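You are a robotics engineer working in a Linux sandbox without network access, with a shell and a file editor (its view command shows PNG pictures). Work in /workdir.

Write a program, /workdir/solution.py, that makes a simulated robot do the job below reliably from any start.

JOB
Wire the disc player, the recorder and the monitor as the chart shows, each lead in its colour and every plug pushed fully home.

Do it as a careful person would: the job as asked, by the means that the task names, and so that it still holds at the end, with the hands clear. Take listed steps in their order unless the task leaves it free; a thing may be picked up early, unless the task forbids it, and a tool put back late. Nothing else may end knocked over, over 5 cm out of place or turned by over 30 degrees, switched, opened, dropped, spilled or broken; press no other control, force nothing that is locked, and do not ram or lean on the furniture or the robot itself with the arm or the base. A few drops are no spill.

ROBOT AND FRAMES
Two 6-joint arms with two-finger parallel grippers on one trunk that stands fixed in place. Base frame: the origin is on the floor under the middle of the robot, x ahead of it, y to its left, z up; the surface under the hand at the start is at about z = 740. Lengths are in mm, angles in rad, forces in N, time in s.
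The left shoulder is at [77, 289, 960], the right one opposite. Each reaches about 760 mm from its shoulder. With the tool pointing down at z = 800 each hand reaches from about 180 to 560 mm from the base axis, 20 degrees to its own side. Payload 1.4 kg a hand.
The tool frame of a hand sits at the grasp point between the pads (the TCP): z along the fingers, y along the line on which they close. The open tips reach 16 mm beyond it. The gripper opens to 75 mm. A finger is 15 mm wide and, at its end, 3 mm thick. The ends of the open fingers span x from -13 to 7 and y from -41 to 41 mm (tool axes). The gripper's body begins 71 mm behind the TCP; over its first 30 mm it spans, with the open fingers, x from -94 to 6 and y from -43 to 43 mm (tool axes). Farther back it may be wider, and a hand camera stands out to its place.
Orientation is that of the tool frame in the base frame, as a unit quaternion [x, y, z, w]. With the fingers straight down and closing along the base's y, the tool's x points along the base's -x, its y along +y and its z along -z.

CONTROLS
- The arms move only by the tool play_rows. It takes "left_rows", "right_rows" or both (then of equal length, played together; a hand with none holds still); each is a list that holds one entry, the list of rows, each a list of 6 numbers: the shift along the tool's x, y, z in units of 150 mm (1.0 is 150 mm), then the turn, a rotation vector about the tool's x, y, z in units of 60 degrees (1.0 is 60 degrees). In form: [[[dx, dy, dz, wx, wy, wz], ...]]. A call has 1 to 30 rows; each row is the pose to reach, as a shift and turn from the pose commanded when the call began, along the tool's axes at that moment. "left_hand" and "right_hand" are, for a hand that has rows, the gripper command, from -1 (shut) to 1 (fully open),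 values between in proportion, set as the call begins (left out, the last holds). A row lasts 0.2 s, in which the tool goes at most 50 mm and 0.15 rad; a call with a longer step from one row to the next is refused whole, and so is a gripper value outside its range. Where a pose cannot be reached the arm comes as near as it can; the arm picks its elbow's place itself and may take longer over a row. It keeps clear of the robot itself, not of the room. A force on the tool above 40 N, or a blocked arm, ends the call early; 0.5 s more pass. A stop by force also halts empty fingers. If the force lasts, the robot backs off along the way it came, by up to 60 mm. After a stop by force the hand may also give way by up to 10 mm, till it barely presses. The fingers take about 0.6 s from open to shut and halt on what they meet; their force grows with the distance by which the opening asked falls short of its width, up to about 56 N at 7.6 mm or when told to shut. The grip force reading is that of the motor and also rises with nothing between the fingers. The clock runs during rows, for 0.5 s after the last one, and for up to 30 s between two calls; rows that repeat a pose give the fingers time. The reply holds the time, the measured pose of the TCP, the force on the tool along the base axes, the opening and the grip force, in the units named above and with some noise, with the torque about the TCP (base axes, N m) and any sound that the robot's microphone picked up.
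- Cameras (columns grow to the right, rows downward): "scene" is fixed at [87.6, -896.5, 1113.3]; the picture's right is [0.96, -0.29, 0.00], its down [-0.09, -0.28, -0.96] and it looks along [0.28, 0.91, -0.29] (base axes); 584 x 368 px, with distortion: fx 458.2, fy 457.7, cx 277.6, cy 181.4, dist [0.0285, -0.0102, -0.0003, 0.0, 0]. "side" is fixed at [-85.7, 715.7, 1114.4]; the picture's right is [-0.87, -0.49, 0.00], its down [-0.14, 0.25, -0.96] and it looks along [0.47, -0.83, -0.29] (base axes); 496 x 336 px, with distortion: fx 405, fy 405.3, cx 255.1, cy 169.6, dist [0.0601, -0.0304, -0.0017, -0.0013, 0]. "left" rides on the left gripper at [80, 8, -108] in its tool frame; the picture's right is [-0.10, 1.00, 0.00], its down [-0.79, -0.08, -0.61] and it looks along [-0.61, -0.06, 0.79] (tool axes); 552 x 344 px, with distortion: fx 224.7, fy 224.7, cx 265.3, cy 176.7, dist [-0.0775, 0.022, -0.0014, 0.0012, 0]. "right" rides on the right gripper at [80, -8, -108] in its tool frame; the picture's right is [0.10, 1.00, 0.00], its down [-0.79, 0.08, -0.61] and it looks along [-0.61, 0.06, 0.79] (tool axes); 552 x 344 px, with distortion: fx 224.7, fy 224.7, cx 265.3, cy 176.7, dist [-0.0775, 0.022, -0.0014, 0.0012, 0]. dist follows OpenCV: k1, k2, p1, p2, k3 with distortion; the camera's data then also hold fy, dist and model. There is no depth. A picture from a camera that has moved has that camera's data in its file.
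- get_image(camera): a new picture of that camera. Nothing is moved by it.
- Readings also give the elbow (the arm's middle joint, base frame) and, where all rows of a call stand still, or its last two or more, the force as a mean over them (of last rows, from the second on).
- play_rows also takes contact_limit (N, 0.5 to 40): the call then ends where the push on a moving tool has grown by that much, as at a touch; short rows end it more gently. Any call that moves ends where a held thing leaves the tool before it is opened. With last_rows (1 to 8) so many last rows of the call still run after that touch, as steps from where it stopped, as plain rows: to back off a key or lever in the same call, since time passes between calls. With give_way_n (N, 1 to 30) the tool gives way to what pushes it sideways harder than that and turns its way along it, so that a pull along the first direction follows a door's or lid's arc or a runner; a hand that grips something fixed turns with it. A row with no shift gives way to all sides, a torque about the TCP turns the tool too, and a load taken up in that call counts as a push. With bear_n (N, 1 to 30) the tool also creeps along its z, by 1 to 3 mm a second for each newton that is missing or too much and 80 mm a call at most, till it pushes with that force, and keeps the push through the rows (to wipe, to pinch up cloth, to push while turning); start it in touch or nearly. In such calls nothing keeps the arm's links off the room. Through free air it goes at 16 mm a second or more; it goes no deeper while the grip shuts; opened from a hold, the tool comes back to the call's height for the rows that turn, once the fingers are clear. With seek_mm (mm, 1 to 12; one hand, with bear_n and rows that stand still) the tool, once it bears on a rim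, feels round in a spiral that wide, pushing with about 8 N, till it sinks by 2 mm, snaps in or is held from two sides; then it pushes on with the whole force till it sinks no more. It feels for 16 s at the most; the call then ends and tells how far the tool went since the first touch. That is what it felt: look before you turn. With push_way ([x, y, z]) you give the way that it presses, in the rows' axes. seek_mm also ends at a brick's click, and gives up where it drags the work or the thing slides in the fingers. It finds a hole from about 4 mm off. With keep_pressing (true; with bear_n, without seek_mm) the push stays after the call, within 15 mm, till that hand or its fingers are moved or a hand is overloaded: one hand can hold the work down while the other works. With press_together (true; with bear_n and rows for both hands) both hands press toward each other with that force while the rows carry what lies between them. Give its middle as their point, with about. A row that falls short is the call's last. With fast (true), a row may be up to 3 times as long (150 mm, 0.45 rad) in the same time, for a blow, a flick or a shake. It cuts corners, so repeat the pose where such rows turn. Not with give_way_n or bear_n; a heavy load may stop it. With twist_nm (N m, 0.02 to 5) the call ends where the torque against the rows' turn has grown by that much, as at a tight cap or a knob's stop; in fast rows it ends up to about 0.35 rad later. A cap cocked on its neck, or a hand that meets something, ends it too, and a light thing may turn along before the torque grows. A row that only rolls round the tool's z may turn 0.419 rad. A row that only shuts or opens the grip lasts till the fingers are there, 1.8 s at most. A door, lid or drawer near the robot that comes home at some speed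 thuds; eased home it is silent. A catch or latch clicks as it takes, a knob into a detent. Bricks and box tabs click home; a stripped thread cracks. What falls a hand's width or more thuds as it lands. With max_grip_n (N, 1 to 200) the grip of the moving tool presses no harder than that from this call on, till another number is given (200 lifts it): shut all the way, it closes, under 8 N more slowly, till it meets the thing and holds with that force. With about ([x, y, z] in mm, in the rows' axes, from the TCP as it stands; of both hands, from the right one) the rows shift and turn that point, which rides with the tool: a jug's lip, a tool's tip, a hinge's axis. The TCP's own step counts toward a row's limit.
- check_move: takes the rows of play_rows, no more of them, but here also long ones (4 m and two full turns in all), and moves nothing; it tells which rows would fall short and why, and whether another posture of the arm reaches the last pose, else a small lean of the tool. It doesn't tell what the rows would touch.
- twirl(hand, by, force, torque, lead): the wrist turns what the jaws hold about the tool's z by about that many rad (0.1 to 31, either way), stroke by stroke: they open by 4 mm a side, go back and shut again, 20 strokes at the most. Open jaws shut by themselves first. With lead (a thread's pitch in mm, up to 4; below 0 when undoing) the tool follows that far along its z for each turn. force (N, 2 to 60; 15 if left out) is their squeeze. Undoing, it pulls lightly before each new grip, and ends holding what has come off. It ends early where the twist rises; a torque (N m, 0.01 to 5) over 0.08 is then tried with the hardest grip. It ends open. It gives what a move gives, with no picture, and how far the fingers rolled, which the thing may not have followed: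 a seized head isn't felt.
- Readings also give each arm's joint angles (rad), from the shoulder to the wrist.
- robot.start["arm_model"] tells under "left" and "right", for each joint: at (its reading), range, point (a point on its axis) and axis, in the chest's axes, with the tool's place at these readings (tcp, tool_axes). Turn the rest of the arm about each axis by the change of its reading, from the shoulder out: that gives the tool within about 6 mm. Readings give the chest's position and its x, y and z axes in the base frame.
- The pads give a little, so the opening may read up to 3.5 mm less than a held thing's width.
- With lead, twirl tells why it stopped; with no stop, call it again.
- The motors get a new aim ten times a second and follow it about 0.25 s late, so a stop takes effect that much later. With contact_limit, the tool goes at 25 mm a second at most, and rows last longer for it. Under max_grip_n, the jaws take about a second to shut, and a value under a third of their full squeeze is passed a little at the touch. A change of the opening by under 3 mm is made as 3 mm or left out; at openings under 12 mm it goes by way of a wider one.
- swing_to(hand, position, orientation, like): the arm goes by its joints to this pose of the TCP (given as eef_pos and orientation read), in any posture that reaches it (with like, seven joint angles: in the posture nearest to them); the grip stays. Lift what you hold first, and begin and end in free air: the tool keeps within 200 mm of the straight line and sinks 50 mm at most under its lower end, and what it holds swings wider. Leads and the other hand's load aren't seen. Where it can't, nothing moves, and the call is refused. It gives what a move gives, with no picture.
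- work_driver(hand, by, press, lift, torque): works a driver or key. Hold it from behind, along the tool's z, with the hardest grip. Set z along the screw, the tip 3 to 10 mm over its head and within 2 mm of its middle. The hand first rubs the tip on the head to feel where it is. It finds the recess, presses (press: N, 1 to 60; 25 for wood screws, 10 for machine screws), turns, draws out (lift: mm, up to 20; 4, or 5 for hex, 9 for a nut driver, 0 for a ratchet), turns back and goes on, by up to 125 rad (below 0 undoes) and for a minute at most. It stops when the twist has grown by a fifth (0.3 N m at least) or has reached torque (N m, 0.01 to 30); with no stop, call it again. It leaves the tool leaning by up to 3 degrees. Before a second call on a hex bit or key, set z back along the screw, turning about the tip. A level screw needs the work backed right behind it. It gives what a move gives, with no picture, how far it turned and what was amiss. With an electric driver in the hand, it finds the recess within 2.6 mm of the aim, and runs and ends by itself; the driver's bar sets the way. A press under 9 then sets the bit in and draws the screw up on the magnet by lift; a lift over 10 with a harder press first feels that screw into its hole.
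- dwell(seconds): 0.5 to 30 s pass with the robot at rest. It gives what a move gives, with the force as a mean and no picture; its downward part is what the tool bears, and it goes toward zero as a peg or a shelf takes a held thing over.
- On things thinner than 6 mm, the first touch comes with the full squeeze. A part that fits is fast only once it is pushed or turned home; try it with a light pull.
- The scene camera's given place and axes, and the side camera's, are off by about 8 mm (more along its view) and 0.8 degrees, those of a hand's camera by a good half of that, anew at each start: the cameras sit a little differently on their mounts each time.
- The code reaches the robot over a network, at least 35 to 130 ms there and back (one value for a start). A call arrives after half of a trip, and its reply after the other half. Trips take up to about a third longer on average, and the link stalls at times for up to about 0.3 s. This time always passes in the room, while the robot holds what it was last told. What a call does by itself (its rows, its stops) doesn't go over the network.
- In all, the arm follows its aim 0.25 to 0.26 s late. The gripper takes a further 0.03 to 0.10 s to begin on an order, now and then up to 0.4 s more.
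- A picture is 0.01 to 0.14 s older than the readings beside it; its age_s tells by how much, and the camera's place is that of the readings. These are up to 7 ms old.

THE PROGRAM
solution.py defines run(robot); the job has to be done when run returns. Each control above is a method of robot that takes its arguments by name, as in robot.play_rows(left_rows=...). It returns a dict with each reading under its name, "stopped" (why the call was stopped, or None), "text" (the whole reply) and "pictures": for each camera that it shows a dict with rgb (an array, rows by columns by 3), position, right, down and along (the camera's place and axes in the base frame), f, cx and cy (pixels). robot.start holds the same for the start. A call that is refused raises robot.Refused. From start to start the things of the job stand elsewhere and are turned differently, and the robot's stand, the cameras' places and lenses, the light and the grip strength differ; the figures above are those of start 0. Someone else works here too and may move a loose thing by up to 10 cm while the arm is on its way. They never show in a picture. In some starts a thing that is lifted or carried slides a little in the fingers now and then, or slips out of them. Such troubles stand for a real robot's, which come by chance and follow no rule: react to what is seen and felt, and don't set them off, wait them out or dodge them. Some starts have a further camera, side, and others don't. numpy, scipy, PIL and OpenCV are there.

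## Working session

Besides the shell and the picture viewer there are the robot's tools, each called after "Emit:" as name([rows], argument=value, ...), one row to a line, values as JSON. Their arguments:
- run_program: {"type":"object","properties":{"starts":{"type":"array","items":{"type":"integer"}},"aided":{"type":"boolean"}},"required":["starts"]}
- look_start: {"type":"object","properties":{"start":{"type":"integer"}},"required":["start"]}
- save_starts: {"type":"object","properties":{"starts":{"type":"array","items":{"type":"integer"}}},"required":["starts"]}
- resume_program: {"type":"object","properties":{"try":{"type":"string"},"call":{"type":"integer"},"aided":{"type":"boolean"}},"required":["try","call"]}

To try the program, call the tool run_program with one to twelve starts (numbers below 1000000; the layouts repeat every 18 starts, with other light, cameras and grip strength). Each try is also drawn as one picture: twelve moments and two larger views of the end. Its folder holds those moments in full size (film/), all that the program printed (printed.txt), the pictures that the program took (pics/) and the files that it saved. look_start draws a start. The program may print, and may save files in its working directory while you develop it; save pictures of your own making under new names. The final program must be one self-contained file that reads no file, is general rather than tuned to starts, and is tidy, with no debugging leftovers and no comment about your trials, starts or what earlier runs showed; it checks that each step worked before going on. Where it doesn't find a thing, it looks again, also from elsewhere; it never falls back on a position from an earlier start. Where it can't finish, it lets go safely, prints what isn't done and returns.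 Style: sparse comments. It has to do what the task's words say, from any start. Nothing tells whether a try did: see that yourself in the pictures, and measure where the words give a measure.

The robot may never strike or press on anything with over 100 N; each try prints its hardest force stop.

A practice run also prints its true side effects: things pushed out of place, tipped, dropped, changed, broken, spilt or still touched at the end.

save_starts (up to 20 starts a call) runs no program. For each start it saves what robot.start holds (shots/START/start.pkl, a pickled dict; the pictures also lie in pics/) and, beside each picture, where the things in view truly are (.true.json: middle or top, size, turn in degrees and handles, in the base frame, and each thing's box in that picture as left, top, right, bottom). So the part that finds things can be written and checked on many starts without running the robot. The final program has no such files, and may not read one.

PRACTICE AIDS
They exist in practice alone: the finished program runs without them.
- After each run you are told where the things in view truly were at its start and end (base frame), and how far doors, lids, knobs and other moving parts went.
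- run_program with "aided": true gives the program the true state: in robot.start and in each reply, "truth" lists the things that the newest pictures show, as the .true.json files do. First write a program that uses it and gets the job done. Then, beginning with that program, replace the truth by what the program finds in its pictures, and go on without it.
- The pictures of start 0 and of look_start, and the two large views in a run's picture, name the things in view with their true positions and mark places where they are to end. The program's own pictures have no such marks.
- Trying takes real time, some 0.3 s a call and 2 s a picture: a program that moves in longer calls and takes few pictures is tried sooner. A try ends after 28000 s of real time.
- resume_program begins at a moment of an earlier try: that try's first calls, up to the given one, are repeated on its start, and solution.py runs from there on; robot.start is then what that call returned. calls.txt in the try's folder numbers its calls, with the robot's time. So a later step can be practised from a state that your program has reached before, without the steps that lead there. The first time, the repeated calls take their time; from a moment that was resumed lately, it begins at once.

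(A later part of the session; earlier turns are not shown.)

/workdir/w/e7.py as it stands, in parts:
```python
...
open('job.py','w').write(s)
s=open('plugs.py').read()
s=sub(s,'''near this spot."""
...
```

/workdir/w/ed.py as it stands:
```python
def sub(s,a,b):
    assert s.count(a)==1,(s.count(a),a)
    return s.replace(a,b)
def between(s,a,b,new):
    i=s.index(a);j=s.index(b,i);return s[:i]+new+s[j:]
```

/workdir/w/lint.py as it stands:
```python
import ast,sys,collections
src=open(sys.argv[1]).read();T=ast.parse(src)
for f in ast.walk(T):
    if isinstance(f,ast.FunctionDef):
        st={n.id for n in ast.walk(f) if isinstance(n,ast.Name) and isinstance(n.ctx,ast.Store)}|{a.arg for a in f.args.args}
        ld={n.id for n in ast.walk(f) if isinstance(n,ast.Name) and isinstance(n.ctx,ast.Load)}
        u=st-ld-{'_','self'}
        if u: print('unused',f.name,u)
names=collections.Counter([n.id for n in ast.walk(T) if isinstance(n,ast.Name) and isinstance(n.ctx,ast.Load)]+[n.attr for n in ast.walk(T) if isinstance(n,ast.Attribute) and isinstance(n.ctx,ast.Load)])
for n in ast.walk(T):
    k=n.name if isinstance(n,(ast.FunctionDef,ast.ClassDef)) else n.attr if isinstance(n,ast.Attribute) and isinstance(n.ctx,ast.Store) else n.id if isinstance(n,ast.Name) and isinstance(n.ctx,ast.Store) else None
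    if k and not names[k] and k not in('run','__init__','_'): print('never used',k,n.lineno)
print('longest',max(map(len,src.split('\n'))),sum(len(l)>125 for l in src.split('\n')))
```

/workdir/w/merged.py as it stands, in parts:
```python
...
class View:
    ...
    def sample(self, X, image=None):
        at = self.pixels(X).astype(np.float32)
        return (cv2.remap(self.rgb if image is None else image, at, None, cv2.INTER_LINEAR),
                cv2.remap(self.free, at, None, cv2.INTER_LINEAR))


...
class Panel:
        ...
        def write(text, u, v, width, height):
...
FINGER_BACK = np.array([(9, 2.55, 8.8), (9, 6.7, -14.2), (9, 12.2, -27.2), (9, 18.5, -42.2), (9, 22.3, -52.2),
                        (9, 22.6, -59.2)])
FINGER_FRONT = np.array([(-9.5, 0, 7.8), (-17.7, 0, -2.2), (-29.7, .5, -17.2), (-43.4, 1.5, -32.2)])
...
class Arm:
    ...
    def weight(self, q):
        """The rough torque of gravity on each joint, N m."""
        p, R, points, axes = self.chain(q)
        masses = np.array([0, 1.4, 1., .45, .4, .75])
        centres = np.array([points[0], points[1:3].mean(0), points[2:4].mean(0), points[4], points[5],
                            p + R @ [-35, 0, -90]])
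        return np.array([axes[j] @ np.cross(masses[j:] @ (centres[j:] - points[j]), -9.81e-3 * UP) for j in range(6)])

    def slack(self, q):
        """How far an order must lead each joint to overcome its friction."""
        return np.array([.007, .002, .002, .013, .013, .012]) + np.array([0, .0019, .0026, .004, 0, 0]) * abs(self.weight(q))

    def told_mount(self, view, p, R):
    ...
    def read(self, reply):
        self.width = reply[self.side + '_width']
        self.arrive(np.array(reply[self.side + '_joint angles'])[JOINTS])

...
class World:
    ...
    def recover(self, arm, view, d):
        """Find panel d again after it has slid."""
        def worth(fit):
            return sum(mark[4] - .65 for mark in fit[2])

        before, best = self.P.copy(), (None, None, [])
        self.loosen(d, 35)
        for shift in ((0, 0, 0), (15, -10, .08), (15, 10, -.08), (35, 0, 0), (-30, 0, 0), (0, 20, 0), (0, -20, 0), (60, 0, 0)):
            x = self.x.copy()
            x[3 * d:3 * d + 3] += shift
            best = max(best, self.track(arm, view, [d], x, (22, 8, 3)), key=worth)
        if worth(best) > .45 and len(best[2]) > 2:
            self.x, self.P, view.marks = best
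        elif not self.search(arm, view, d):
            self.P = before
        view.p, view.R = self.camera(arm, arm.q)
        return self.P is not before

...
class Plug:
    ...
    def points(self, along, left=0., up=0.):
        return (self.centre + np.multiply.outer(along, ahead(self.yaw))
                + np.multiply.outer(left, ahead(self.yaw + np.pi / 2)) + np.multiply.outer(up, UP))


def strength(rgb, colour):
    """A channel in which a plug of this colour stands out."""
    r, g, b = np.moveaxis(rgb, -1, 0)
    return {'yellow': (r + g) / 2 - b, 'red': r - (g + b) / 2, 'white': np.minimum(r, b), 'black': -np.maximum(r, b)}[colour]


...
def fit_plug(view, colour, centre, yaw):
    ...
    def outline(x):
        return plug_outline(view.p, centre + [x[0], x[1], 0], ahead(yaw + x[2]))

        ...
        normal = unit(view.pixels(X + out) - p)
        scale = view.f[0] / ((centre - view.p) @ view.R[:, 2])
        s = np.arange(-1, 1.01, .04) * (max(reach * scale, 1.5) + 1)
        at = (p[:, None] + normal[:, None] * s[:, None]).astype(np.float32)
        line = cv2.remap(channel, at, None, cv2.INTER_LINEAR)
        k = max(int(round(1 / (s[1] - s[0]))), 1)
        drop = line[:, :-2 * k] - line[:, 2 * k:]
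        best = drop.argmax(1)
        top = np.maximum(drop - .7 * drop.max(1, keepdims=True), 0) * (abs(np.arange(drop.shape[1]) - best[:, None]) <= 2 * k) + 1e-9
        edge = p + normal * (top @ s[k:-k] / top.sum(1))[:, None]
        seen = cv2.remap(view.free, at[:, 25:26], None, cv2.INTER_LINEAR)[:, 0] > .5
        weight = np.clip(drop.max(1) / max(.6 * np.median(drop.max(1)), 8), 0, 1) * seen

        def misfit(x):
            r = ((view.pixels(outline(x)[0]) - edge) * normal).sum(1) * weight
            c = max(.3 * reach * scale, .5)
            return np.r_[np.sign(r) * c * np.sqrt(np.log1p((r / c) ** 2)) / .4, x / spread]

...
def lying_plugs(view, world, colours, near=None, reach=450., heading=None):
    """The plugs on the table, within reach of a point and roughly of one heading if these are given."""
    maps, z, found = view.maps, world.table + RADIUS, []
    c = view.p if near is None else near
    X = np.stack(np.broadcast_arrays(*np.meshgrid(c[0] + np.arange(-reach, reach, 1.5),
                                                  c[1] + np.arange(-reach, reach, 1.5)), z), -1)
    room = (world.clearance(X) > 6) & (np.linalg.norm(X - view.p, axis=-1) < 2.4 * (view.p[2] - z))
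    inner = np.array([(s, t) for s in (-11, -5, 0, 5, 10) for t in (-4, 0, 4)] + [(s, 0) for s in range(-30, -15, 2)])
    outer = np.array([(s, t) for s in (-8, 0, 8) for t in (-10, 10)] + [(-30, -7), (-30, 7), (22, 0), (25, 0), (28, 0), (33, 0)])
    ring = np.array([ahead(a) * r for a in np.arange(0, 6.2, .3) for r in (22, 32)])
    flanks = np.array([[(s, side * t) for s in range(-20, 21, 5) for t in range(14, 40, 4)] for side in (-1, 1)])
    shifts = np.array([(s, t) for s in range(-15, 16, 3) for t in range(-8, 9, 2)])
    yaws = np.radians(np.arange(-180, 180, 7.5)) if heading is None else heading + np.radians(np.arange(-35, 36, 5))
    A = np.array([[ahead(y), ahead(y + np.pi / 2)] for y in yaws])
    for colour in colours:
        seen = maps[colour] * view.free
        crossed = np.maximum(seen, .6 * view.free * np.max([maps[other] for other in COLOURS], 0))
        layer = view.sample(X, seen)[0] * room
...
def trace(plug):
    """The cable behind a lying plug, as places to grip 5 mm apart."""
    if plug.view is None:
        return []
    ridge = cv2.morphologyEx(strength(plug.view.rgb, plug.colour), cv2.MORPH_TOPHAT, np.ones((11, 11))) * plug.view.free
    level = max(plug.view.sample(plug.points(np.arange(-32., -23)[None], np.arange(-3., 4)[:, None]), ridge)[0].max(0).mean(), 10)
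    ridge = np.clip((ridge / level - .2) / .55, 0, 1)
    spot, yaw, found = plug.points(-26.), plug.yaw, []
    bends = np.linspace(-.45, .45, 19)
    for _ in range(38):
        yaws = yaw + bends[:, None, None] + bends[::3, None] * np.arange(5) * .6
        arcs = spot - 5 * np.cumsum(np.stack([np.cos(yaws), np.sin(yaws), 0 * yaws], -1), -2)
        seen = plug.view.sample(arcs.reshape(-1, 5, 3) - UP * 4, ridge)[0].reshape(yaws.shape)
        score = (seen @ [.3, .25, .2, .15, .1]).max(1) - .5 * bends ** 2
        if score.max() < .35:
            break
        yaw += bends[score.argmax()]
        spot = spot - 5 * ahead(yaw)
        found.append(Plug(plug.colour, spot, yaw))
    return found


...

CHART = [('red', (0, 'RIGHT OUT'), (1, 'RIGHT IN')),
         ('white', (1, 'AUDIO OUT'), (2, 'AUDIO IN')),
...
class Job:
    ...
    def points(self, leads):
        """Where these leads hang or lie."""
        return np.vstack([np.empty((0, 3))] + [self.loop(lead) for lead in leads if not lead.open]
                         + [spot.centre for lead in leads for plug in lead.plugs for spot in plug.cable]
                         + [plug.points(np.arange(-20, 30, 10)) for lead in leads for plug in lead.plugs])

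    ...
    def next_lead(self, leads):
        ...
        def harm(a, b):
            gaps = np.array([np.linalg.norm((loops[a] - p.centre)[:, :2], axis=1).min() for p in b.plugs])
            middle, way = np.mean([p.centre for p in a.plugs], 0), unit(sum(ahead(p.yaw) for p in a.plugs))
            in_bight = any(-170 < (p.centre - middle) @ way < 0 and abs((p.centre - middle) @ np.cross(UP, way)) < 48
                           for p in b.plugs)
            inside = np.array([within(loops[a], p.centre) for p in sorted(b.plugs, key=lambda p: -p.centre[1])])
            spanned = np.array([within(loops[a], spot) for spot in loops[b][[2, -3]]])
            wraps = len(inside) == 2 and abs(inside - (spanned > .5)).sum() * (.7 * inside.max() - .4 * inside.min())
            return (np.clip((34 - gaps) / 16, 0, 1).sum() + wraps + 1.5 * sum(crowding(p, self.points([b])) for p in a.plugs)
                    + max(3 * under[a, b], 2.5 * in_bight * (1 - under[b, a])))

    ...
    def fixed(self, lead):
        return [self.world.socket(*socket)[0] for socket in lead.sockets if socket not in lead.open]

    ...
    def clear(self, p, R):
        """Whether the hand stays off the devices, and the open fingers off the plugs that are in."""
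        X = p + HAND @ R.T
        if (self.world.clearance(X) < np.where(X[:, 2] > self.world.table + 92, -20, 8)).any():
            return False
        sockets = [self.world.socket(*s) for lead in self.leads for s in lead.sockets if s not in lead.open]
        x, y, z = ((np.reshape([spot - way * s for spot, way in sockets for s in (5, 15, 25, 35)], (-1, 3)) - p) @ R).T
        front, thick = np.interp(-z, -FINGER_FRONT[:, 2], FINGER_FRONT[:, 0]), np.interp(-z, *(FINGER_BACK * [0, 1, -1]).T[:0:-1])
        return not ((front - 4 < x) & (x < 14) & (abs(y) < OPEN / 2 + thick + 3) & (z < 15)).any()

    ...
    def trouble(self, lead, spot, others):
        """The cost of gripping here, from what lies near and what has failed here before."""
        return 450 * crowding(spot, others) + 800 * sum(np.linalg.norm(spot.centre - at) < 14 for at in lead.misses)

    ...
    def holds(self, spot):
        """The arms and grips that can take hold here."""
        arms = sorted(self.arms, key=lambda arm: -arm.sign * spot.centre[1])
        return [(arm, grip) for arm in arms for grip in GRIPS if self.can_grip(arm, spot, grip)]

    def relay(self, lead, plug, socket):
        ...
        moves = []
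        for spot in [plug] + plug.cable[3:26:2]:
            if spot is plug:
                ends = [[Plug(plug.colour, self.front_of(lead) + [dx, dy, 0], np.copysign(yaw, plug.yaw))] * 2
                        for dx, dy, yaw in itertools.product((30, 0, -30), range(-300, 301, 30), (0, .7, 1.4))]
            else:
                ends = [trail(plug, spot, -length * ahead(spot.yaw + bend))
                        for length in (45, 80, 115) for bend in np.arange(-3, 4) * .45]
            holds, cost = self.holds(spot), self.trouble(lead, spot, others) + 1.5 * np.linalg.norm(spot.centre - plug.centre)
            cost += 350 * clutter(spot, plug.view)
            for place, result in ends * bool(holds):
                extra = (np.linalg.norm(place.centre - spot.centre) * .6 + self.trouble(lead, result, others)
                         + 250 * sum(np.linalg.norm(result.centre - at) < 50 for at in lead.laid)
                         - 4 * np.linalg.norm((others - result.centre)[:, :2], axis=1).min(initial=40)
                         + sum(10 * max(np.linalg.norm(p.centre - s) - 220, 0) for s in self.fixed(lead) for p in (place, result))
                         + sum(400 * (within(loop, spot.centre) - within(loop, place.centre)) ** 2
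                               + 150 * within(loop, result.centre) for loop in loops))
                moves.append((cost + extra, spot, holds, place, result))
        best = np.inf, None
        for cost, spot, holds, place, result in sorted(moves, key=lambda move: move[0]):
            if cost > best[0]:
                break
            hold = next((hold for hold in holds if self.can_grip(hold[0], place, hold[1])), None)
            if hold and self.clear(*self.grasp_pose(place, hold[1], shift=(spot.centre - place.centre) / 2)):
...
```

```bash
cd /workdir/w; cat > e11.py <<'EOF'
from ed import *
s=open('core.py').read()
s='''"""Wires the disc player, the recorder and the monitor.

The hand cameras find the panels by their print, which also calibrates the arms, and the plugs by colour and outline.
Each plug is lifted, lined up, and rocked in under a growing push till it is heard to snap home.
"""
'''+s
s=sub(s,'''        return np.array([.007, .002, .002, .013, .013, .012]) + np.array([0, .0019, .0026, .004, 0, 0]) * abs(self.weight(q))
''','''        return [.007, .002, .002, .013, .013, .012] + abs(self.weight(q)) * [0, .0019, .0026, .004, 0, 0]
''')
s=sub(s,'''(35, 0, 0), (-30, 0, 0), (0, 20, 0), (0, -20, 0), (60, 0, 0)):''','''(35, 0, 0), (-30, 0, 0),
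                      (0, 20, 0), (0, -20, 0), (60, 0, 0)):''')
open('core.py','w').write(s)
s=open('plugs.py').read()
s=sub(s,''''red': r - (g + b) / 2, 'white': np.minimum''',''''red': r - (g + b) / 2,
            'white': np.minimum''')
s=sub(s,'''        top = np.maximum(drop - .7 * drop.max(1, keepdims=True), 0) * (abs(np.arange(drop.shape[1]) - best[:, None]) <= 2 * k) + 1e-9
''','''        near = abs(np.arange(drop.shape[1]) - best[:, None]) <= 2 * k
        top = np.maximum(drop - .7 * drop.max(1, keepdims=True), 0) * near + 1e-9
''')
s=sub(s,'''for t in (-10, 10)] + [(-30, -7)''','''for t in (-10, 10)]
                     + [(-30, -7)''')
s=sub(s,'''    level = max(plug.view.sample(plug.points(np.arange(-32., -23)[None], np.arange(-3., 4)[:, None]), ridge)[0].max(0).mean(), 10)
''','''    sleeve = plug.points(np.arange(-32., -23)[None], np.arange(-3., 4)[:, None])
    level = max(plug.view.sample(sleeve, ridge)[0].max(0).mean(), 10)
''')
open('plugs.py','w').write(s)
s=open('job.py').read()
s=sub(s,'''.sum() + wraps + 1.5 * sum(crowding''','''.sum() + wraps
                    + 1.5 * sum(crowding''')
s=sub(s,'''        front, thick = np.interp(-z, -FINGER_FRONT[:, 2], FINGER_FRONT[:, 0]), np.interp(-z, *(FINGER_BACK * [0, 1, -1]).T[:0:-1])
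''','''        front = np.interp(-z, -FINGER_FRONT[:, 2], FINGER_FRONT[:, 0])
        thick = np.interp(-z, -FINGER_BACK[:, 2], FINGER_BACK[:, 1])
''')
s=sub(s,'''            holds, cost = self.holds(spot), self.trouble(lead, spot, others) + 1.5 * np.linalg.norm(spot.centre - plug.centre)
''','''            holds = self.holds(spot)
            cost = self.trouble(lead, spot, others) + 1.5 * np.linalg.norm(spot.centre - plug.centre)
''')
s=sub(s,'''- 220, 0) for s in self.fixed(lead) for p in (place, result))''','''- 220, 0)
                               for s in self.fixed(lead) for p in (place, result))''')
s=sub(s,'''CHART = [('red',''','''# The chart on the recorder: each lead's colour, and its two sockets by panel and label.
CHART = [('red',''')
open('job.py','w').write(s)
EOF
python3 e11.py; python3 merge.py; python3 lint.py merged.py; cp merged.py ../solution.py; diff <(python3 -c "
import ast;print(ast.unparse(ast.parse(open('solution_v7.py').read())))") <(python3 -c "
import ast;print(ast.unparse(ast.parse(open('merged.py').read())))") | cut -c1-170; python3 -c "
from job import *
z=np.linspace(-70,15,30);print(abs(np.interp(-z, *(FINGER_BACK * [0, 1, -1]).T[:0:-1])-np.interp(-z, -FINGER_BACK[:, 2], FINGER_BACK[:, 1])).max())"
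```

```text
1650 lines
longest 124 0
0a1,5
> """Wires the disc player, the recorder and the monitor.
> 
> The hand cameras find the panels by their print, which also calibrates the arms, and the plugs by colour and outline.
> Each plug is lifted, lined up, and rocked in under a growing push till it is heard to snap home.
> """
290c295
<         return np.array([0.007, 0.002, 0.002, 0.013, 0.013, 0.012]) + np.array([0, 0.0019, 0.0026, 0.004, 0, 0]) * abs(self.weight(q))
---
>         return [0.007, 0.002, 0.002, 0.013, 0.013, 0.012] + abs(self.weight(q)) * [0, 0.0019, 0.0026, 0.004, 0, 0]
626c631,632
<         top = np.maximum(drop - 0.7 * drop.max(1, keepdims=True), 0) * (abs(np.arange(drop.shape[1]) - best[:, None]) <= 2 * k) + 1e-09
---
>         near = abs(np.arange(drop.shape[1]) - best[:, None]) <= 2 * k
>         top = np.maximum(drop - 0.7 * drop.max(1, keepdims=True), 0) * near + 1e-09
744c750,751
<     level = max(plug.view.sample(plug.points(np.arange(-32.0, -23)[None], np.arange(-3.0, 4)[:, None]), ridge)[0].max(0).mean(), 10)
---
>     sleeve = plug.points(np.arange(-32.0, -23)[None], np.arange(-3.0, 4)[:, None])
>     level = max(plug.view.sample(sleeve, ridge)[0].max(0).mean(), 10)
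835a843
> BACK = [-0.02, -0.04, -0.06, -0.08, -0.08, -0.08]
1065c1073,1074
<         front, thick = (np.interp(-z, -FINGER_FRONT[:, 2], FINGER_FRONT[:, 0]), np.interp(-z, *(FINGER_BACK * [0, 1, -1]).T[:0:-1]))
---
>         front = np.interp(-z, -FINGER_FRONT[:, 2], FINGER_FRONT[:, 0])
>         thick = np.interp(-z, -FINGER_BACK[:, 2], FINGER_BACK[:, 1])
1245,1246d1253
<             if arm.snapped:
<                 break
1249,1250c1256,1261
<             felt, done = self.press(arm, socket, tip, force, depth, down, WIDE if wide else NARROW)
<             if not arm.snapped and (not done or felt[0] > max(depth, due + 3) + 6 or abs(felt[1]) > 5):
---
>             if not arm.snapped:
>                 felt, done = self.press(arm, socket, tip, force, depth, down, WIDE if wide else NARROW)
>             if arm.snapped:
>                 self.press(arm, socket, tip, force, depth, down, BACK)
>                 break
>             if not done or felt[0] > max(depth, due + 3) + 6 or abs(felt[1]) > 5:
1340c1351,1352
<             holds, cost = (self.holds(spot), self.trouble(lead, spot, others) + 1.5 * np.linalg.norm(spot.centre - plug.centre))
---
>             holds = self.holds(spot)
>             cost = self.trouble(lead, spot, others) + 1.5 * np.linalg.norm(spot.centre - plug.centre)
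0.0
```

Emit:
run_program(starts=[216,217,218,219,220,221,222,223,224], aided=false)

```text
start 216: the program ran to its end; ended at 986 s after 548 calls; force stops 1, the hardest at 40 N; side effects: none; picture: runs/062_start216/film.png
truly, at the start (base frame, mm): yellow lead middle [302.0, 311.0, 743.0]; yellow plug middle [411.0, 338.0, 746.0], turned -97.0 degrees; yellow plug middle [401.0, 259.0, 746.0], turned -97.0 degrees; white lead middle [298.0, -35.0, 744.0]; white plug middle [397.0, -16.0, 746.0], turned -108.0 degrees; white plug middle [394.0, -103.0, 746.0], turned -107.0 degrees; red lead middle [313.0, 193.0, 743.0]; red plug middle [421.0, 224.0, 746.0], turned -95.0 degrees; red plug middle [414.0, 144.0, 746.0], turned -95.0 degrees; black lead middle [336.0, -97.0, 743.0]; black plug middle [440.0, -71.0, 746.0], turned -98.0 degrees; black plug middle [429.0, -151.0, 746.0], turned -98.0 degrees; yellow lead middle [332.0, -415.0, 743.0]; yellow plug middle [437.0, -374.0, 746.0], turned -90.0 degrees; yellow plug middle [437.0, -454.0, 746.0], turned -90.0 degrees; white lead middle [283.0, -183.0, 743.0]
truly, at the end (base frame, mm): yellow lead middle [386.0, 196.0, 775.0]; yellow plug middle [486.0, 120.0, 785.0], turned -90.0 degrees; yellow plug middle [463.0, 291.0, 785.0], turned 93.0 degrees; white lead middle [384.0, 162.0, 767.0]; white plug middle [467.0, 251.0, 785.0], turned -84.0 degrees; white plug middle [486.0, 80.0, 785.0], turned -90.0 degrees; red lead middle [383.0, 120.0, 763.0]; red plug middle [470.0, 212.0, 785.0], turned -84.0 degrees; red plug middle [486.0, 40.0, 785.0], turned -90.0 degrees; black lead middle [395.0, -232.0, 762.0]; black plug middle [484.0, -175.0, 785.0], turned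 -90.0 degrees; black plug middle [496.0, -281.0, 784.0], turned -92.0 degrees; yellow lead middle [406.0, -206.0, 770.0]; yellow plug middle [485.0, -90.0, 785.0], turned -89.0 degrees; yellow plug middle [497.0, -323.0, 785.0], turned -92.0 degrees; white lead middle [454.0, -257.0, 787.0]
Trying again: a cable caught
Trying again: a cable lay beside a white plug
Trying again: a cable lay beside a yellow plug

start 217: the program ran to its end; ended at 764 s after 435 calls; force stops 0; side effects: none; picture: runs/062_start217/film.png
truly, at the start (base frame, mm): yellow lead middle [235.0, 224.0, 743.0]; yellow plug middle [332.0, 280.0, 746.0], turned -81.0 degrees; yellow plug middle [345.0, 201.0, 746.0], turned -81.0 degrees; white lead middle [279.0, 24.0, 743.0]; white plug middle [388.0, 11.0, 746.0], turned -118.0 degrees; white plug middle [350.0, -59.0, 746.0], turned -118.0 degrees; red lead middle [319.0, 135.0, 743.0]; red plug middle [427.0, 165.0, 746.0], turned -95.0 degrees; red plug middle [420.0, 85.0, 746.0], turned -95.0 degrees; black lead middle [294.0, -96.0, 743.0]; black plug middle [399.0, -112.0, 746.0], turned -120.0 degrees; black plug middle [359.0, -181.0, 746.0], turned -120.0 degrees; yellow lead middle [270.0, -461.0, 743.0]; yellow plug middle [360.0, -394.0, 746.0], turned -74.0 degrees; yellow plug middle [382.0, -471.0, 746.0], turned -74.0 degrees; white lead middle [289.0, -268.0, 743.0]
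truly, at the end (base frame, mm): yellow lead middle [370.0, 165.0, 766.0]; yellow plug middle [477.0, 248.0, 784.0], turned -93.0 degrees; yellow plug middle [452.0, 72.0, 785.0], turned -91.0 degrees; white lead middle [373.0, 122.0, 766.0]; white plug middle [475.0, 207.0, 785.0], turned -91.0 degrees; white plug middle [452.0, 32.0, 785.0], turned -90.0 degrees; red lead middle [375.0, 98.0, 762.0]; red plug middle [474.0, 168.0, 785.0], turned -92.0 degrees; red plug middle [452.0, -8.0, 785.0], turned -90.0 degrees; black lead middle [373.0, -286.0, 762.0]; black plug middle [449.0, -223.0, 784.0], turned -91.0 degrees; black plug middle [484.0, -325.0, 784.0], turned -90.0 degrees; yellow lead middle [383.0, -256.0, 770.0]; yellow plug middle [452.0, -139.0, 785.0], turned -89.0 degrees; yellow plug middle [486.0, -367.0, 785.0], turned -90.0 degrees; white lead middle [391.0, -297.0, 766.0]

start 218: the program ran to its end; ended at 843 s after 458 calls; force stops 0; side effects: none; picture: runs/062_start218/film.png
truly, at the start (base frame, mm): yellow lead middle [369.0, 351.0, 743.0]; yellow plug middle [453.0, 426.0, 746.0], turned -69.0 degrees; yellow plug middle [482.0, 352.0, 746.0], turned -69.0 degrees; white lead middle [389.0, 83.0, 743.0]; white plug middle [495.0, 107.0, 746.0], turned -99.0 degrees; white plug middle [483.0, 28.0, 746.0], turned -99.0 degrees; red lead middle [365.0, 194.0, 743.0]; red plug middle [471.0, 228.0, 746.0], turned -93.0 degrees; red plug middle [467.0, 148.0, 746.0], turned -93.0 degrees; black lead middle [316.0, 94.0, 744.0]; black plug middle [423.0, 90.0, 747.0], turned -112.0 degrees; black plug middle [391.0, 17.0, 746.0], turned -114.0 degrees; yellow lead middle [379.0, -245.0, 743.0]; yellow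 plug middle [467.0, -175.0, 746.0], turned -73.0 degrees; yellow plug middle [491.0, -251.0, 746.0], turned -73.0 degrees; white lead middle [243.0, -94.0, 742.0]
truly, at the end (base frame, mm): yellow lead middle [446.0, 257.0, 766.0]; yellow plug middle [536.0, 340.0, 784.0], turned -90.0 degrees; yellow plug middle [550.0, 180.0, 785.0], turned -93.0 degrees; white lead middle [451.0, 211.0, 763.0]; white plug middle [536.0, 300.0, 785.0], turned -89.0 degrees; white plug middle [548.0, 140.0, 785.0], turned -92.0 degrees; red lead middle [451.0, 191.0, 760.0]; red plug middle [536.0, 260.0, 785.0], turned -90.0 degrees; red plug middle [547.0, 100.0, 785.0], turned -92.0 degrees; black lead middle [463.0, -190.0, 772.0]; black plug middle [536.0, -115.0, 785.0], turned -92.0 degrees; black plug middle [533.0, -225.0, 784.0], turned -83.0 degrees; yellow lead middle [459.0, -146.0, 761.0]; yellow plug middle [541.0, -30.0, 785.0], turned -92.0 degrees; yellow plug middle [536.0, -267.0, 785.0], turned -91.0 degrees; white lead middle [463.0, -186.0, 766.0]
Trying again: a cable lay beside a black plug
Trying again: a black plug had moved

start 219: the program ran to its end; ended at 851 s after 473 calls; force stops 0; side effects: none; picture: runs/062_start219/film.png
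truly, at the start (base frame, mm): yellow lead middle [323.0, 314.0, 743.0]; yellow plug middle [433.0, 338.0, 746.0], turned -99.0 degrees; yellow plug middle [421.0, 259.0, 746.0], turned -99.0 degrees; white lead middle [309.0, 34.0, 743.0]; white plug middle [414.0, 64.0, 746.0], turned -96.0 degrees; white plug middle [407.0, -15.0, 746.0], turned -95.0 degrees; red lead middle [265.0, 132.0, 744.0]; red plug middle [376.0, 112.0, 746.0], turned -121.0 degrees; red plug middle [333.0, 45.0, 747.0], turned -121.0 degrees; black lead middle [281.0, -59.0, 743.0]; black plug middle [388.0, -65.0, 746.0], turned -115.0 degrees; black plug middle [354.0, -137.0, 746.0], turned -115.0 degrees; yellow lead middle [267.0, -389.0, 743.0]; yellow plug middle [369.0, -340.0, 746.0], turned -85.0 degrees; yellow plug middle [375.0, -420.0, 746.0], turned -85.0 degrees; white lead middle [343.0, -197.0, 743.0]
truly, at the end (base frame, mm): yellow lead middle [395.0, 207.0, 763.0]; yellow plug middle [494.0, 290.0, 785.0], turned -91.0 degrees; yellow plug middle [486.0, 120.0, 785.0], turned -90.0 degrees; white lead middle [398.0, 164.0, 766.0]; white plug middle [493.0, 250.0, 785.0], turned -91.0 degrees; white plug middle [486.0, 80.0, 785.0], turned -91.0 degrees; red lead middle [394.0, 125.0, 762.0]; red plug middle [492.0, 210.0, 785.0], turned -91.0 degrees; red plug middle [486.0, 40.0, 785.0], turned -90.0 degrees; black lead middle [388.0, -225.0, 762.0]; black plug middle [483.0, -175.0, 784.0], turned -90.0 degrees; black plug middle [483.0, -275.0, 784.0], turned -91.0 degrees; yellow lead middle [400.0, -200.0, 770.0]; yellow plug middle [486.0, -90.0, 785.0], turned -89.0 degrees; yellow plug middle [486.0, -317.0, 785.0], turned -90.0 degrees; white lead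 middle [407.0, -242.0, 765.0]

start 220: the program ran to its end; ended at 1043 s after 558 calls; force stops 0; side effects: none; picture: runs/062_start220/film.png
truly, at the start (base frame, mm): yellow lead middle [244.0, 364.0, 743.0]; yellow plug middle [337.0, 427.0, 746.0], turned -77.0 degrees; yellow plug middle [355.0, 349.0, 746.0], turned -77.0 degrees; white lead middle [241.0, 61.0, 743.0]; white plug middle [347.0, 88.0, 747.0], turned -97.0 degrees; white plug middle [337.0, 8.0, 746.0], turned -97.0 degrees; red lead middle [285.0, 204.0, 743.0]; red plug middle [361.0, 287.0, 746.0], turned -63.0 degrees; red plug middle [397.0, 216.0, 746.0], turned -63.0 degrees; black lead middle [349.0, 118.0, 743.0]; black plug middle [456.0, 123.0, 746.0], turned -109.0 degrees; black plug middle [430.0, 47.0, 746.0], turned -109.0 degrees; yellow lead middle [266.0, -244.0, 743.0]; yellow plug middle [377.0, -226.0, 746.0], turned -102.0 degrees; yellow plug middle [361.0, -304.0, 746.0], turned -102.0 degrees; white lead middle [234.0, -81.0, 743.0]
truly, at the end (base frame, mm): yellow lead middle [379.0, 294.0, 766.0]; yellow plug middle [460.0, 388.0, 785.0], turned -82.0 degrees; yellow plug middle [490.0, 224.0, 785.0], turned -91.0 degrees; white lead middle [432.0, 288.0, 821.0]; white plug middle [465.0, 348.0, 785.0], turned 101.0 degrees; white plug middle [489.0, 184.0, 785.0], turned -91.0 degrees; red lead middle [384.0, 222.0, 762.0]; red plug middle [471.0, 309.0, 785.0], turned -82.0 degrees; red plug middle [489.0, 144.0, 785.0], turned -91.0 degrees; black lead middle [410.0, -114.0, 760.0]; black plug middle [485.0, -71.0, 785.0], turned -90.0 degrees; black plug middle [492.0, -175.0, 785.0], turned -93.0 degrees; yellow lead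 middle [409.0, -103.0, 761.0]; yellow plug middle [488.0, 14.0, 785.0], turned -89.0 degrees; yellow plug middle [492.0, -217.0, 785.0], turned -94.0 degrees; white lead middle [412.0, -139.0, 762.0]
Trying again: a black plug had moved
Trying again: a cable hung over a black plug
Trying again: the fingers did not get down beside a black lead
Trying again: a black lead was missed

start 221: the program ran to its end; ended at 996 s after 561 calls; force stops 0; side effects: none; picture: runs/062_start221/film.png
truly, at the start (base frame, mm): yellow lead middle [384.0, 371.0, 743.0]; yellow plug middle [497.0, 373.0, 746.0], turned -110.0 degrees; yellow plug middle [470.0, 298.0, 746.0], turned -110.0 degrees; white lead middle [399.0, 49.0, 743.0]; white plug middle [506.0, 72.0, 746.0], turned -99.0 degrees; white plug middle [493.0, -7.0, 746.0], turned -99.0 degrees; red lead middle [275.0, 56.0, 743.0]; red plug middle [361.0, 127.0, 746.0], turned -71.0 degrees; red plug middle [387.0, 52.0, 747.0], turned -71.0 degrees; black lead middle [363.0, -202.0, 744.0]; black plug middle [455.0, -149.0, 746.0], turned -84.0 degrees; black plug middle [468.0, -229.0, 746.0], turned -80.0 degrees; yellow lead middle [358.0, -391.0, 743.0]; yellow plug middle [468.0, -368.0, 746.0], turned -99.0 degrees; yellow plug middle [456.0, -447.0, 746.0], turned -99.0 degrees; white lead middle [347.0, -217.0, 743.0]
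truly, at the end (base frame, mm): yellow lead middle [440.0, 205.0, 764.0]; yellow plug middle [536.0, 290.0, 784.0], turned -91.0 degrees; yellow plug middle [536.0, 120.0, 785.0], turned -90.0 degrees; white lead middle [445.0, 162.0, 764.0]; white plug middle [536.0, 250.0, 785.0], turned -90.0 degrees; white plug middle [536.0, 80.0, 785.0], turned -90.0 degrees; red lead middle [441.0, 123.0, 763.0]; red plug middle [536.0, 210.0, 785.0], turned -90.0 degrees; red plug middle [536.0, 40.0, 785.0], turned -90.0 degrees; black lead middle [433.0, -222.0, 762.0]; black plug middle [533.0, -175.0, 784.0], turned -91.0 degrees; black plug middle [523.0, -276.0, 784.0], turned -92.0 degrees; yellow lead middle [412.0, -317.0, 755.0]; yellow plug middle [506.0, -311.0, 747.0], turned -98.0 degrees; yellow plug middle [524.0, -319.0, 785.0], turned -91.0 degrees; white lead middle [452.0, -237.0, 761.0]
Trying again: a white plug had moved
Trying again: a yellow plug had moved
Trying again: the fingers did not get down beside a yellow lead
Trying again: a cable caught
Put off: a yellow plug lies out of reach
Put off: a yellow plug lies out of reach
Put off: a yellow plug lies out of reach
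Trying again: a cable caught
Put off: a yellow plug lies out of reach
Not done: no yellow plug in VIDEO OUT of the recorder

start 222: the program ran to its end; ended at 834 s after 488 calls; force stops 0; side effects: none; picture: runs/062_start222/film.png
truly, at the start (base frame, mm): yellow lead middle [303.0, 244.0, 744.0]; yellow plug middle [401.0, 298.0, 746.0], turned -81.0 degrees; yellow plug middle [413.0, 219.0, 746.0], turned -82.0 degrees; white lead middle [412.0, 114.0, 743.0]; white plug middle [520.0, 121.0, 746.0], turned -108.0 degrees; white plug middle [496.0, 45.0, 746.0], turned -109.0 degrees; red lead middle [298.0, 208.0, 743.0]; red plug middle [403.0, 255.0, 746.0], turned -82.0 degrees; red plug middle [402.0, 178.0, 746.0], turned -87.0 degrees; black lead middle [292.0, 19.0, 744.0]; black plug middle [388.0, 47.0, 746.0], turned -98.0 degrees; black plug middle [394.0, -14.0, 747.0], turned -87.0 degrees; yellow lead middle [298.0, -246.0, 743.0]; yellow plug middle [409.0, -264.0, 746.0], turned -121.0 degrees; yellow plug middle [368.0, -333.0, 746.0], turned -121.0 degrees; white lead middle [351.0, -65.0, 743.0]
truly, at the end (base frame, mm): yellow lead middle [451.0, 253.0, 766.0]; yellow plug middle [536.0, 340.0, 785.0], turned -90.0 degrees; yellow plug middle [558.0, 175.0, 785.0], turned -90.0 degrees; white lead middle [455.0, 211.0, 767.0]; white plug middle [536.0, 300.0, 785.0], turned -90.0 degrees; white plug middle [559.0, 135.0, 785.0], turned -90.0 degrees; red lead middle [452.0, 175.0, 762.0]; red plug middle [536.0, 260.0, 785.0], turned -90.0 degrees; red plug middle [559.0, 95.0, 785.0], turned -90.0 degrees; black lead middle [451.0, -166.0, 762.0]; black plug middle [557.0, -121.0, 784.0],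 turned -90.0 degrees; black plug middle [534.0, -225.0, 784.0], turned -90.0 degrees; yellow lead middle [463.0, -146.0, 770.0]; yellow plug middle [559.0, -36.0, 785.0], turned -89.0 degrees; yellow plug middle [536.0, -267.0, 785.0], turned -90.0 degrees; white lead middle [470.0, -187.0, 765.0]
Trying again: a cable lay beside a red plug

start 223: the program ran to its end; ended at 974 s after 530 calls; force stops 0; side effects: none; picture: runs/062_start223/film.png
truly, at the start (base frame, mm): yellow lead middle [327.0, 330.0, 744.0]; yellow plug middle [373.0, 422.0, 746.0], turned -52.0 degrees; yellow plug middle [444.0, 368.0, 746.0], turned -58.0 degrees; white lead middle [260.0, 124.0, 744.0]; white plug middle [371.0, 123.0, 746.0], turned -111.0 degrees; white plug middle [337.0, 49.0, 747.0], turned -111.0 degrees; red lead middle [326.0, 287.0, 744.0]; red plug middle [437.0, 274.0, 747.0], turned -118.0 degrees; red plug middle [401.0, 202.0, 746.0], turned -118.0 degrees; black lead middle [327.0, 77.0, 743.0]; black plug middle [432.0, 60.0, 746.0], turned -121.0 degrees; black plug middle [392.0, -8.0, 746.0], turned -121.0 degrees; yellow lead middle [265.0, -322.0, 743.0]; yellow plug middle [356.0, -255.0, 746.0], turned -74.0 degrees; yellow plug middle [377.0, -332.0, 746.0], turned -74.0 degrees; white lead middle [268.0, -198.0, 743.0]
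truly, at the end (base frame, mm): yellow lead middle [398.0, 243.0, 769.0]; yellow plug middle [481.0, 342.0, 785.0], turned -86.0 degrees; yellow plug middle [486.0, 170.0, 785.0], turned -90.0 degrees; white lead middle [401.0, 195.0, 762.0]; white plug middle [484.0, 302.0, 785.0], turned -86.0 degrees; white plug middle [486.0, 130.0, 785.0], turned -90.0 degrees; red lead middle [399.0, 172.0, 760.0]; red plug middle [487.0, 262.0, 785.0], turned -86.0 degrees; red plug middle [486.0, 90.0, 785.0], turned -90.0 degrees; black lead middle [391.0, -168.0, 763.0]; black plug middle [484.0, -125.0, 785.0], turned -90.0 degrees; black plug middle [489.0, -224.0, 784.0], turned -105.0 degrees; yellow lead middle [395.0, -144.0, 768.0]; yellow plug middle [486.0, -40.0, 785.0], turned -89.0 degrees; yellow plug middle [480.0, -265.0, 784.0], turned -105.0 degrees; white lead middle [396.0, -182.0, 764.0]
Trying again: a cable caught
Trying again: a cable caught
Trying again: a cable caught
Trying again: a cable caught

start 224: the program ran to its end; ended at 1228 s after 654 calls; force stops 0; side effects: none; picture: runs/062_start224/film.png
truly, at the start (base frame, mm): yellow lead middle [389.0, 353.0, 743.0]; yellow plug middle [495.0, 392.0, 746.0], turned -91.0 degrees; yellow plug middle [494.0, 312.0, 746.0], turned -91.0 degrees; white lead middle [354.0, 77.0, 743.0]; white plug middle [446.0, 136.0, 746.0], turned -78.0 degrees; white plug middle [462.0, 58.0, 746.0], turned -78.0 degrees; red lead middle [381.0, 219.0, 743.0]; red plug middle [486.0, 256.0, 746.0], turned -91.0 degrees; red plug middle [485.0, 176.0, 746.0], turned -91.0 degrees; black lead middle [317.0, -68.0, 743.0]; black plug middle [404.0, -6.0, 746.0], turned -76.0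 degrees; black plug middle [423.0, -84.0, 746.0], turned -76.0 degrees; yellow lead middle [327.0, -214.0, 744.0]; yellow plug middle [446.0, -195.0, 746.0], turned -98.0 degrees; yellow plug middle [413.0, -265.0, 746.0], turned -92.0 degrees; white lead middle [348.0, -196.0, 743.0]
truly, at the end (base frame, mm): yellow lead middle [480.0, 273.0, 778.0]; yellow plug middle [539.0, 172.0, 785.0], turned -91.0 degrees; yellow plug middle [538.0, 349.0, 784.0], turned -93.0 degrees; white lead middle [446.0, 214.0, 770.0]; white plug middle [537.0, 309.0, 785.0], turned -91.0 degrees; white plug middle [539.0, 132.0, 785.0], turned -90.0 degrees; red lead middle [449.0, 191.0, 763.0]; red plug middle [536.0, 269.0, 785.0], turned -92.0 degrees; red plug middle [538.0, 92.0, 785.0], turned -91.0 degrees; black lead middle [460.0, -176.0, 764.0]; black plug middle [534.0, -123.0, 784.0], turned -91.0 degrees; black plug middle [574.0, -220.0, 785.0], turned -110.0 degrees; yellow lead middle [464.0, -145.0, 763.0]; yellow plug middle [537.0, -38.0, 785.0], turned -90.0 degrees; yellow plug middle [562.0, -260.0, 785.0], turned -110.0 degrees; white lead middle [459.0, -183.0, 765.0]
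Trying again: the fingers did not get down beside a yellow lead
Trying again: the fingers did not get down beside a yellow lead
Trying again: a yellow plug had moved
Trying again: a yellow plug had moved
Trying again: a cable caught
Trying again: a cable lay beside a white plug
Trying again: a cable caught
Trying again: a yellow plug had moved
```

```bash
cd /workdir/w && for f in core plugs job; do cp $f.py ${f}_v8.py; done && cp ../solution.py solution_v8.py && diff merged.py ../solution.py && wc -l core.py plugs.py job.py ../solution.py && ls ../runs | tail -12 && cat ../runs/062_start221/printed.txt && ls ../runs/062_start221 && ls ../runs/062_start221/pics | wc -l
```

```text
   614 core.py
   325 plugs.py
   735 job.py
  1649 ../solution.py
  3323 total
059_start108
060_start108
061_start108
062_start216
062_start217
062_start218
062_start219
062_start220
062_start221
062_start222
062_start223
062_start224
Trying again: a white plug had moved
Trying again: a yellow plug had moved
Trying again: the fingers did not get down beside a yellow lead
Trying again: a cable caught
Put off: a yellow plug lies out of reach
Put off: a yellow plug lies out of reach
Put off: a yellow plug lies out of reach
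Trying again: a cable caught
Put off: a yellow plug lies out of reach
Not done: no yellow plug in VIDEO OUT of the recorder
calls.txt
film
film.png
pics
printed.txt
solution.py
252
```

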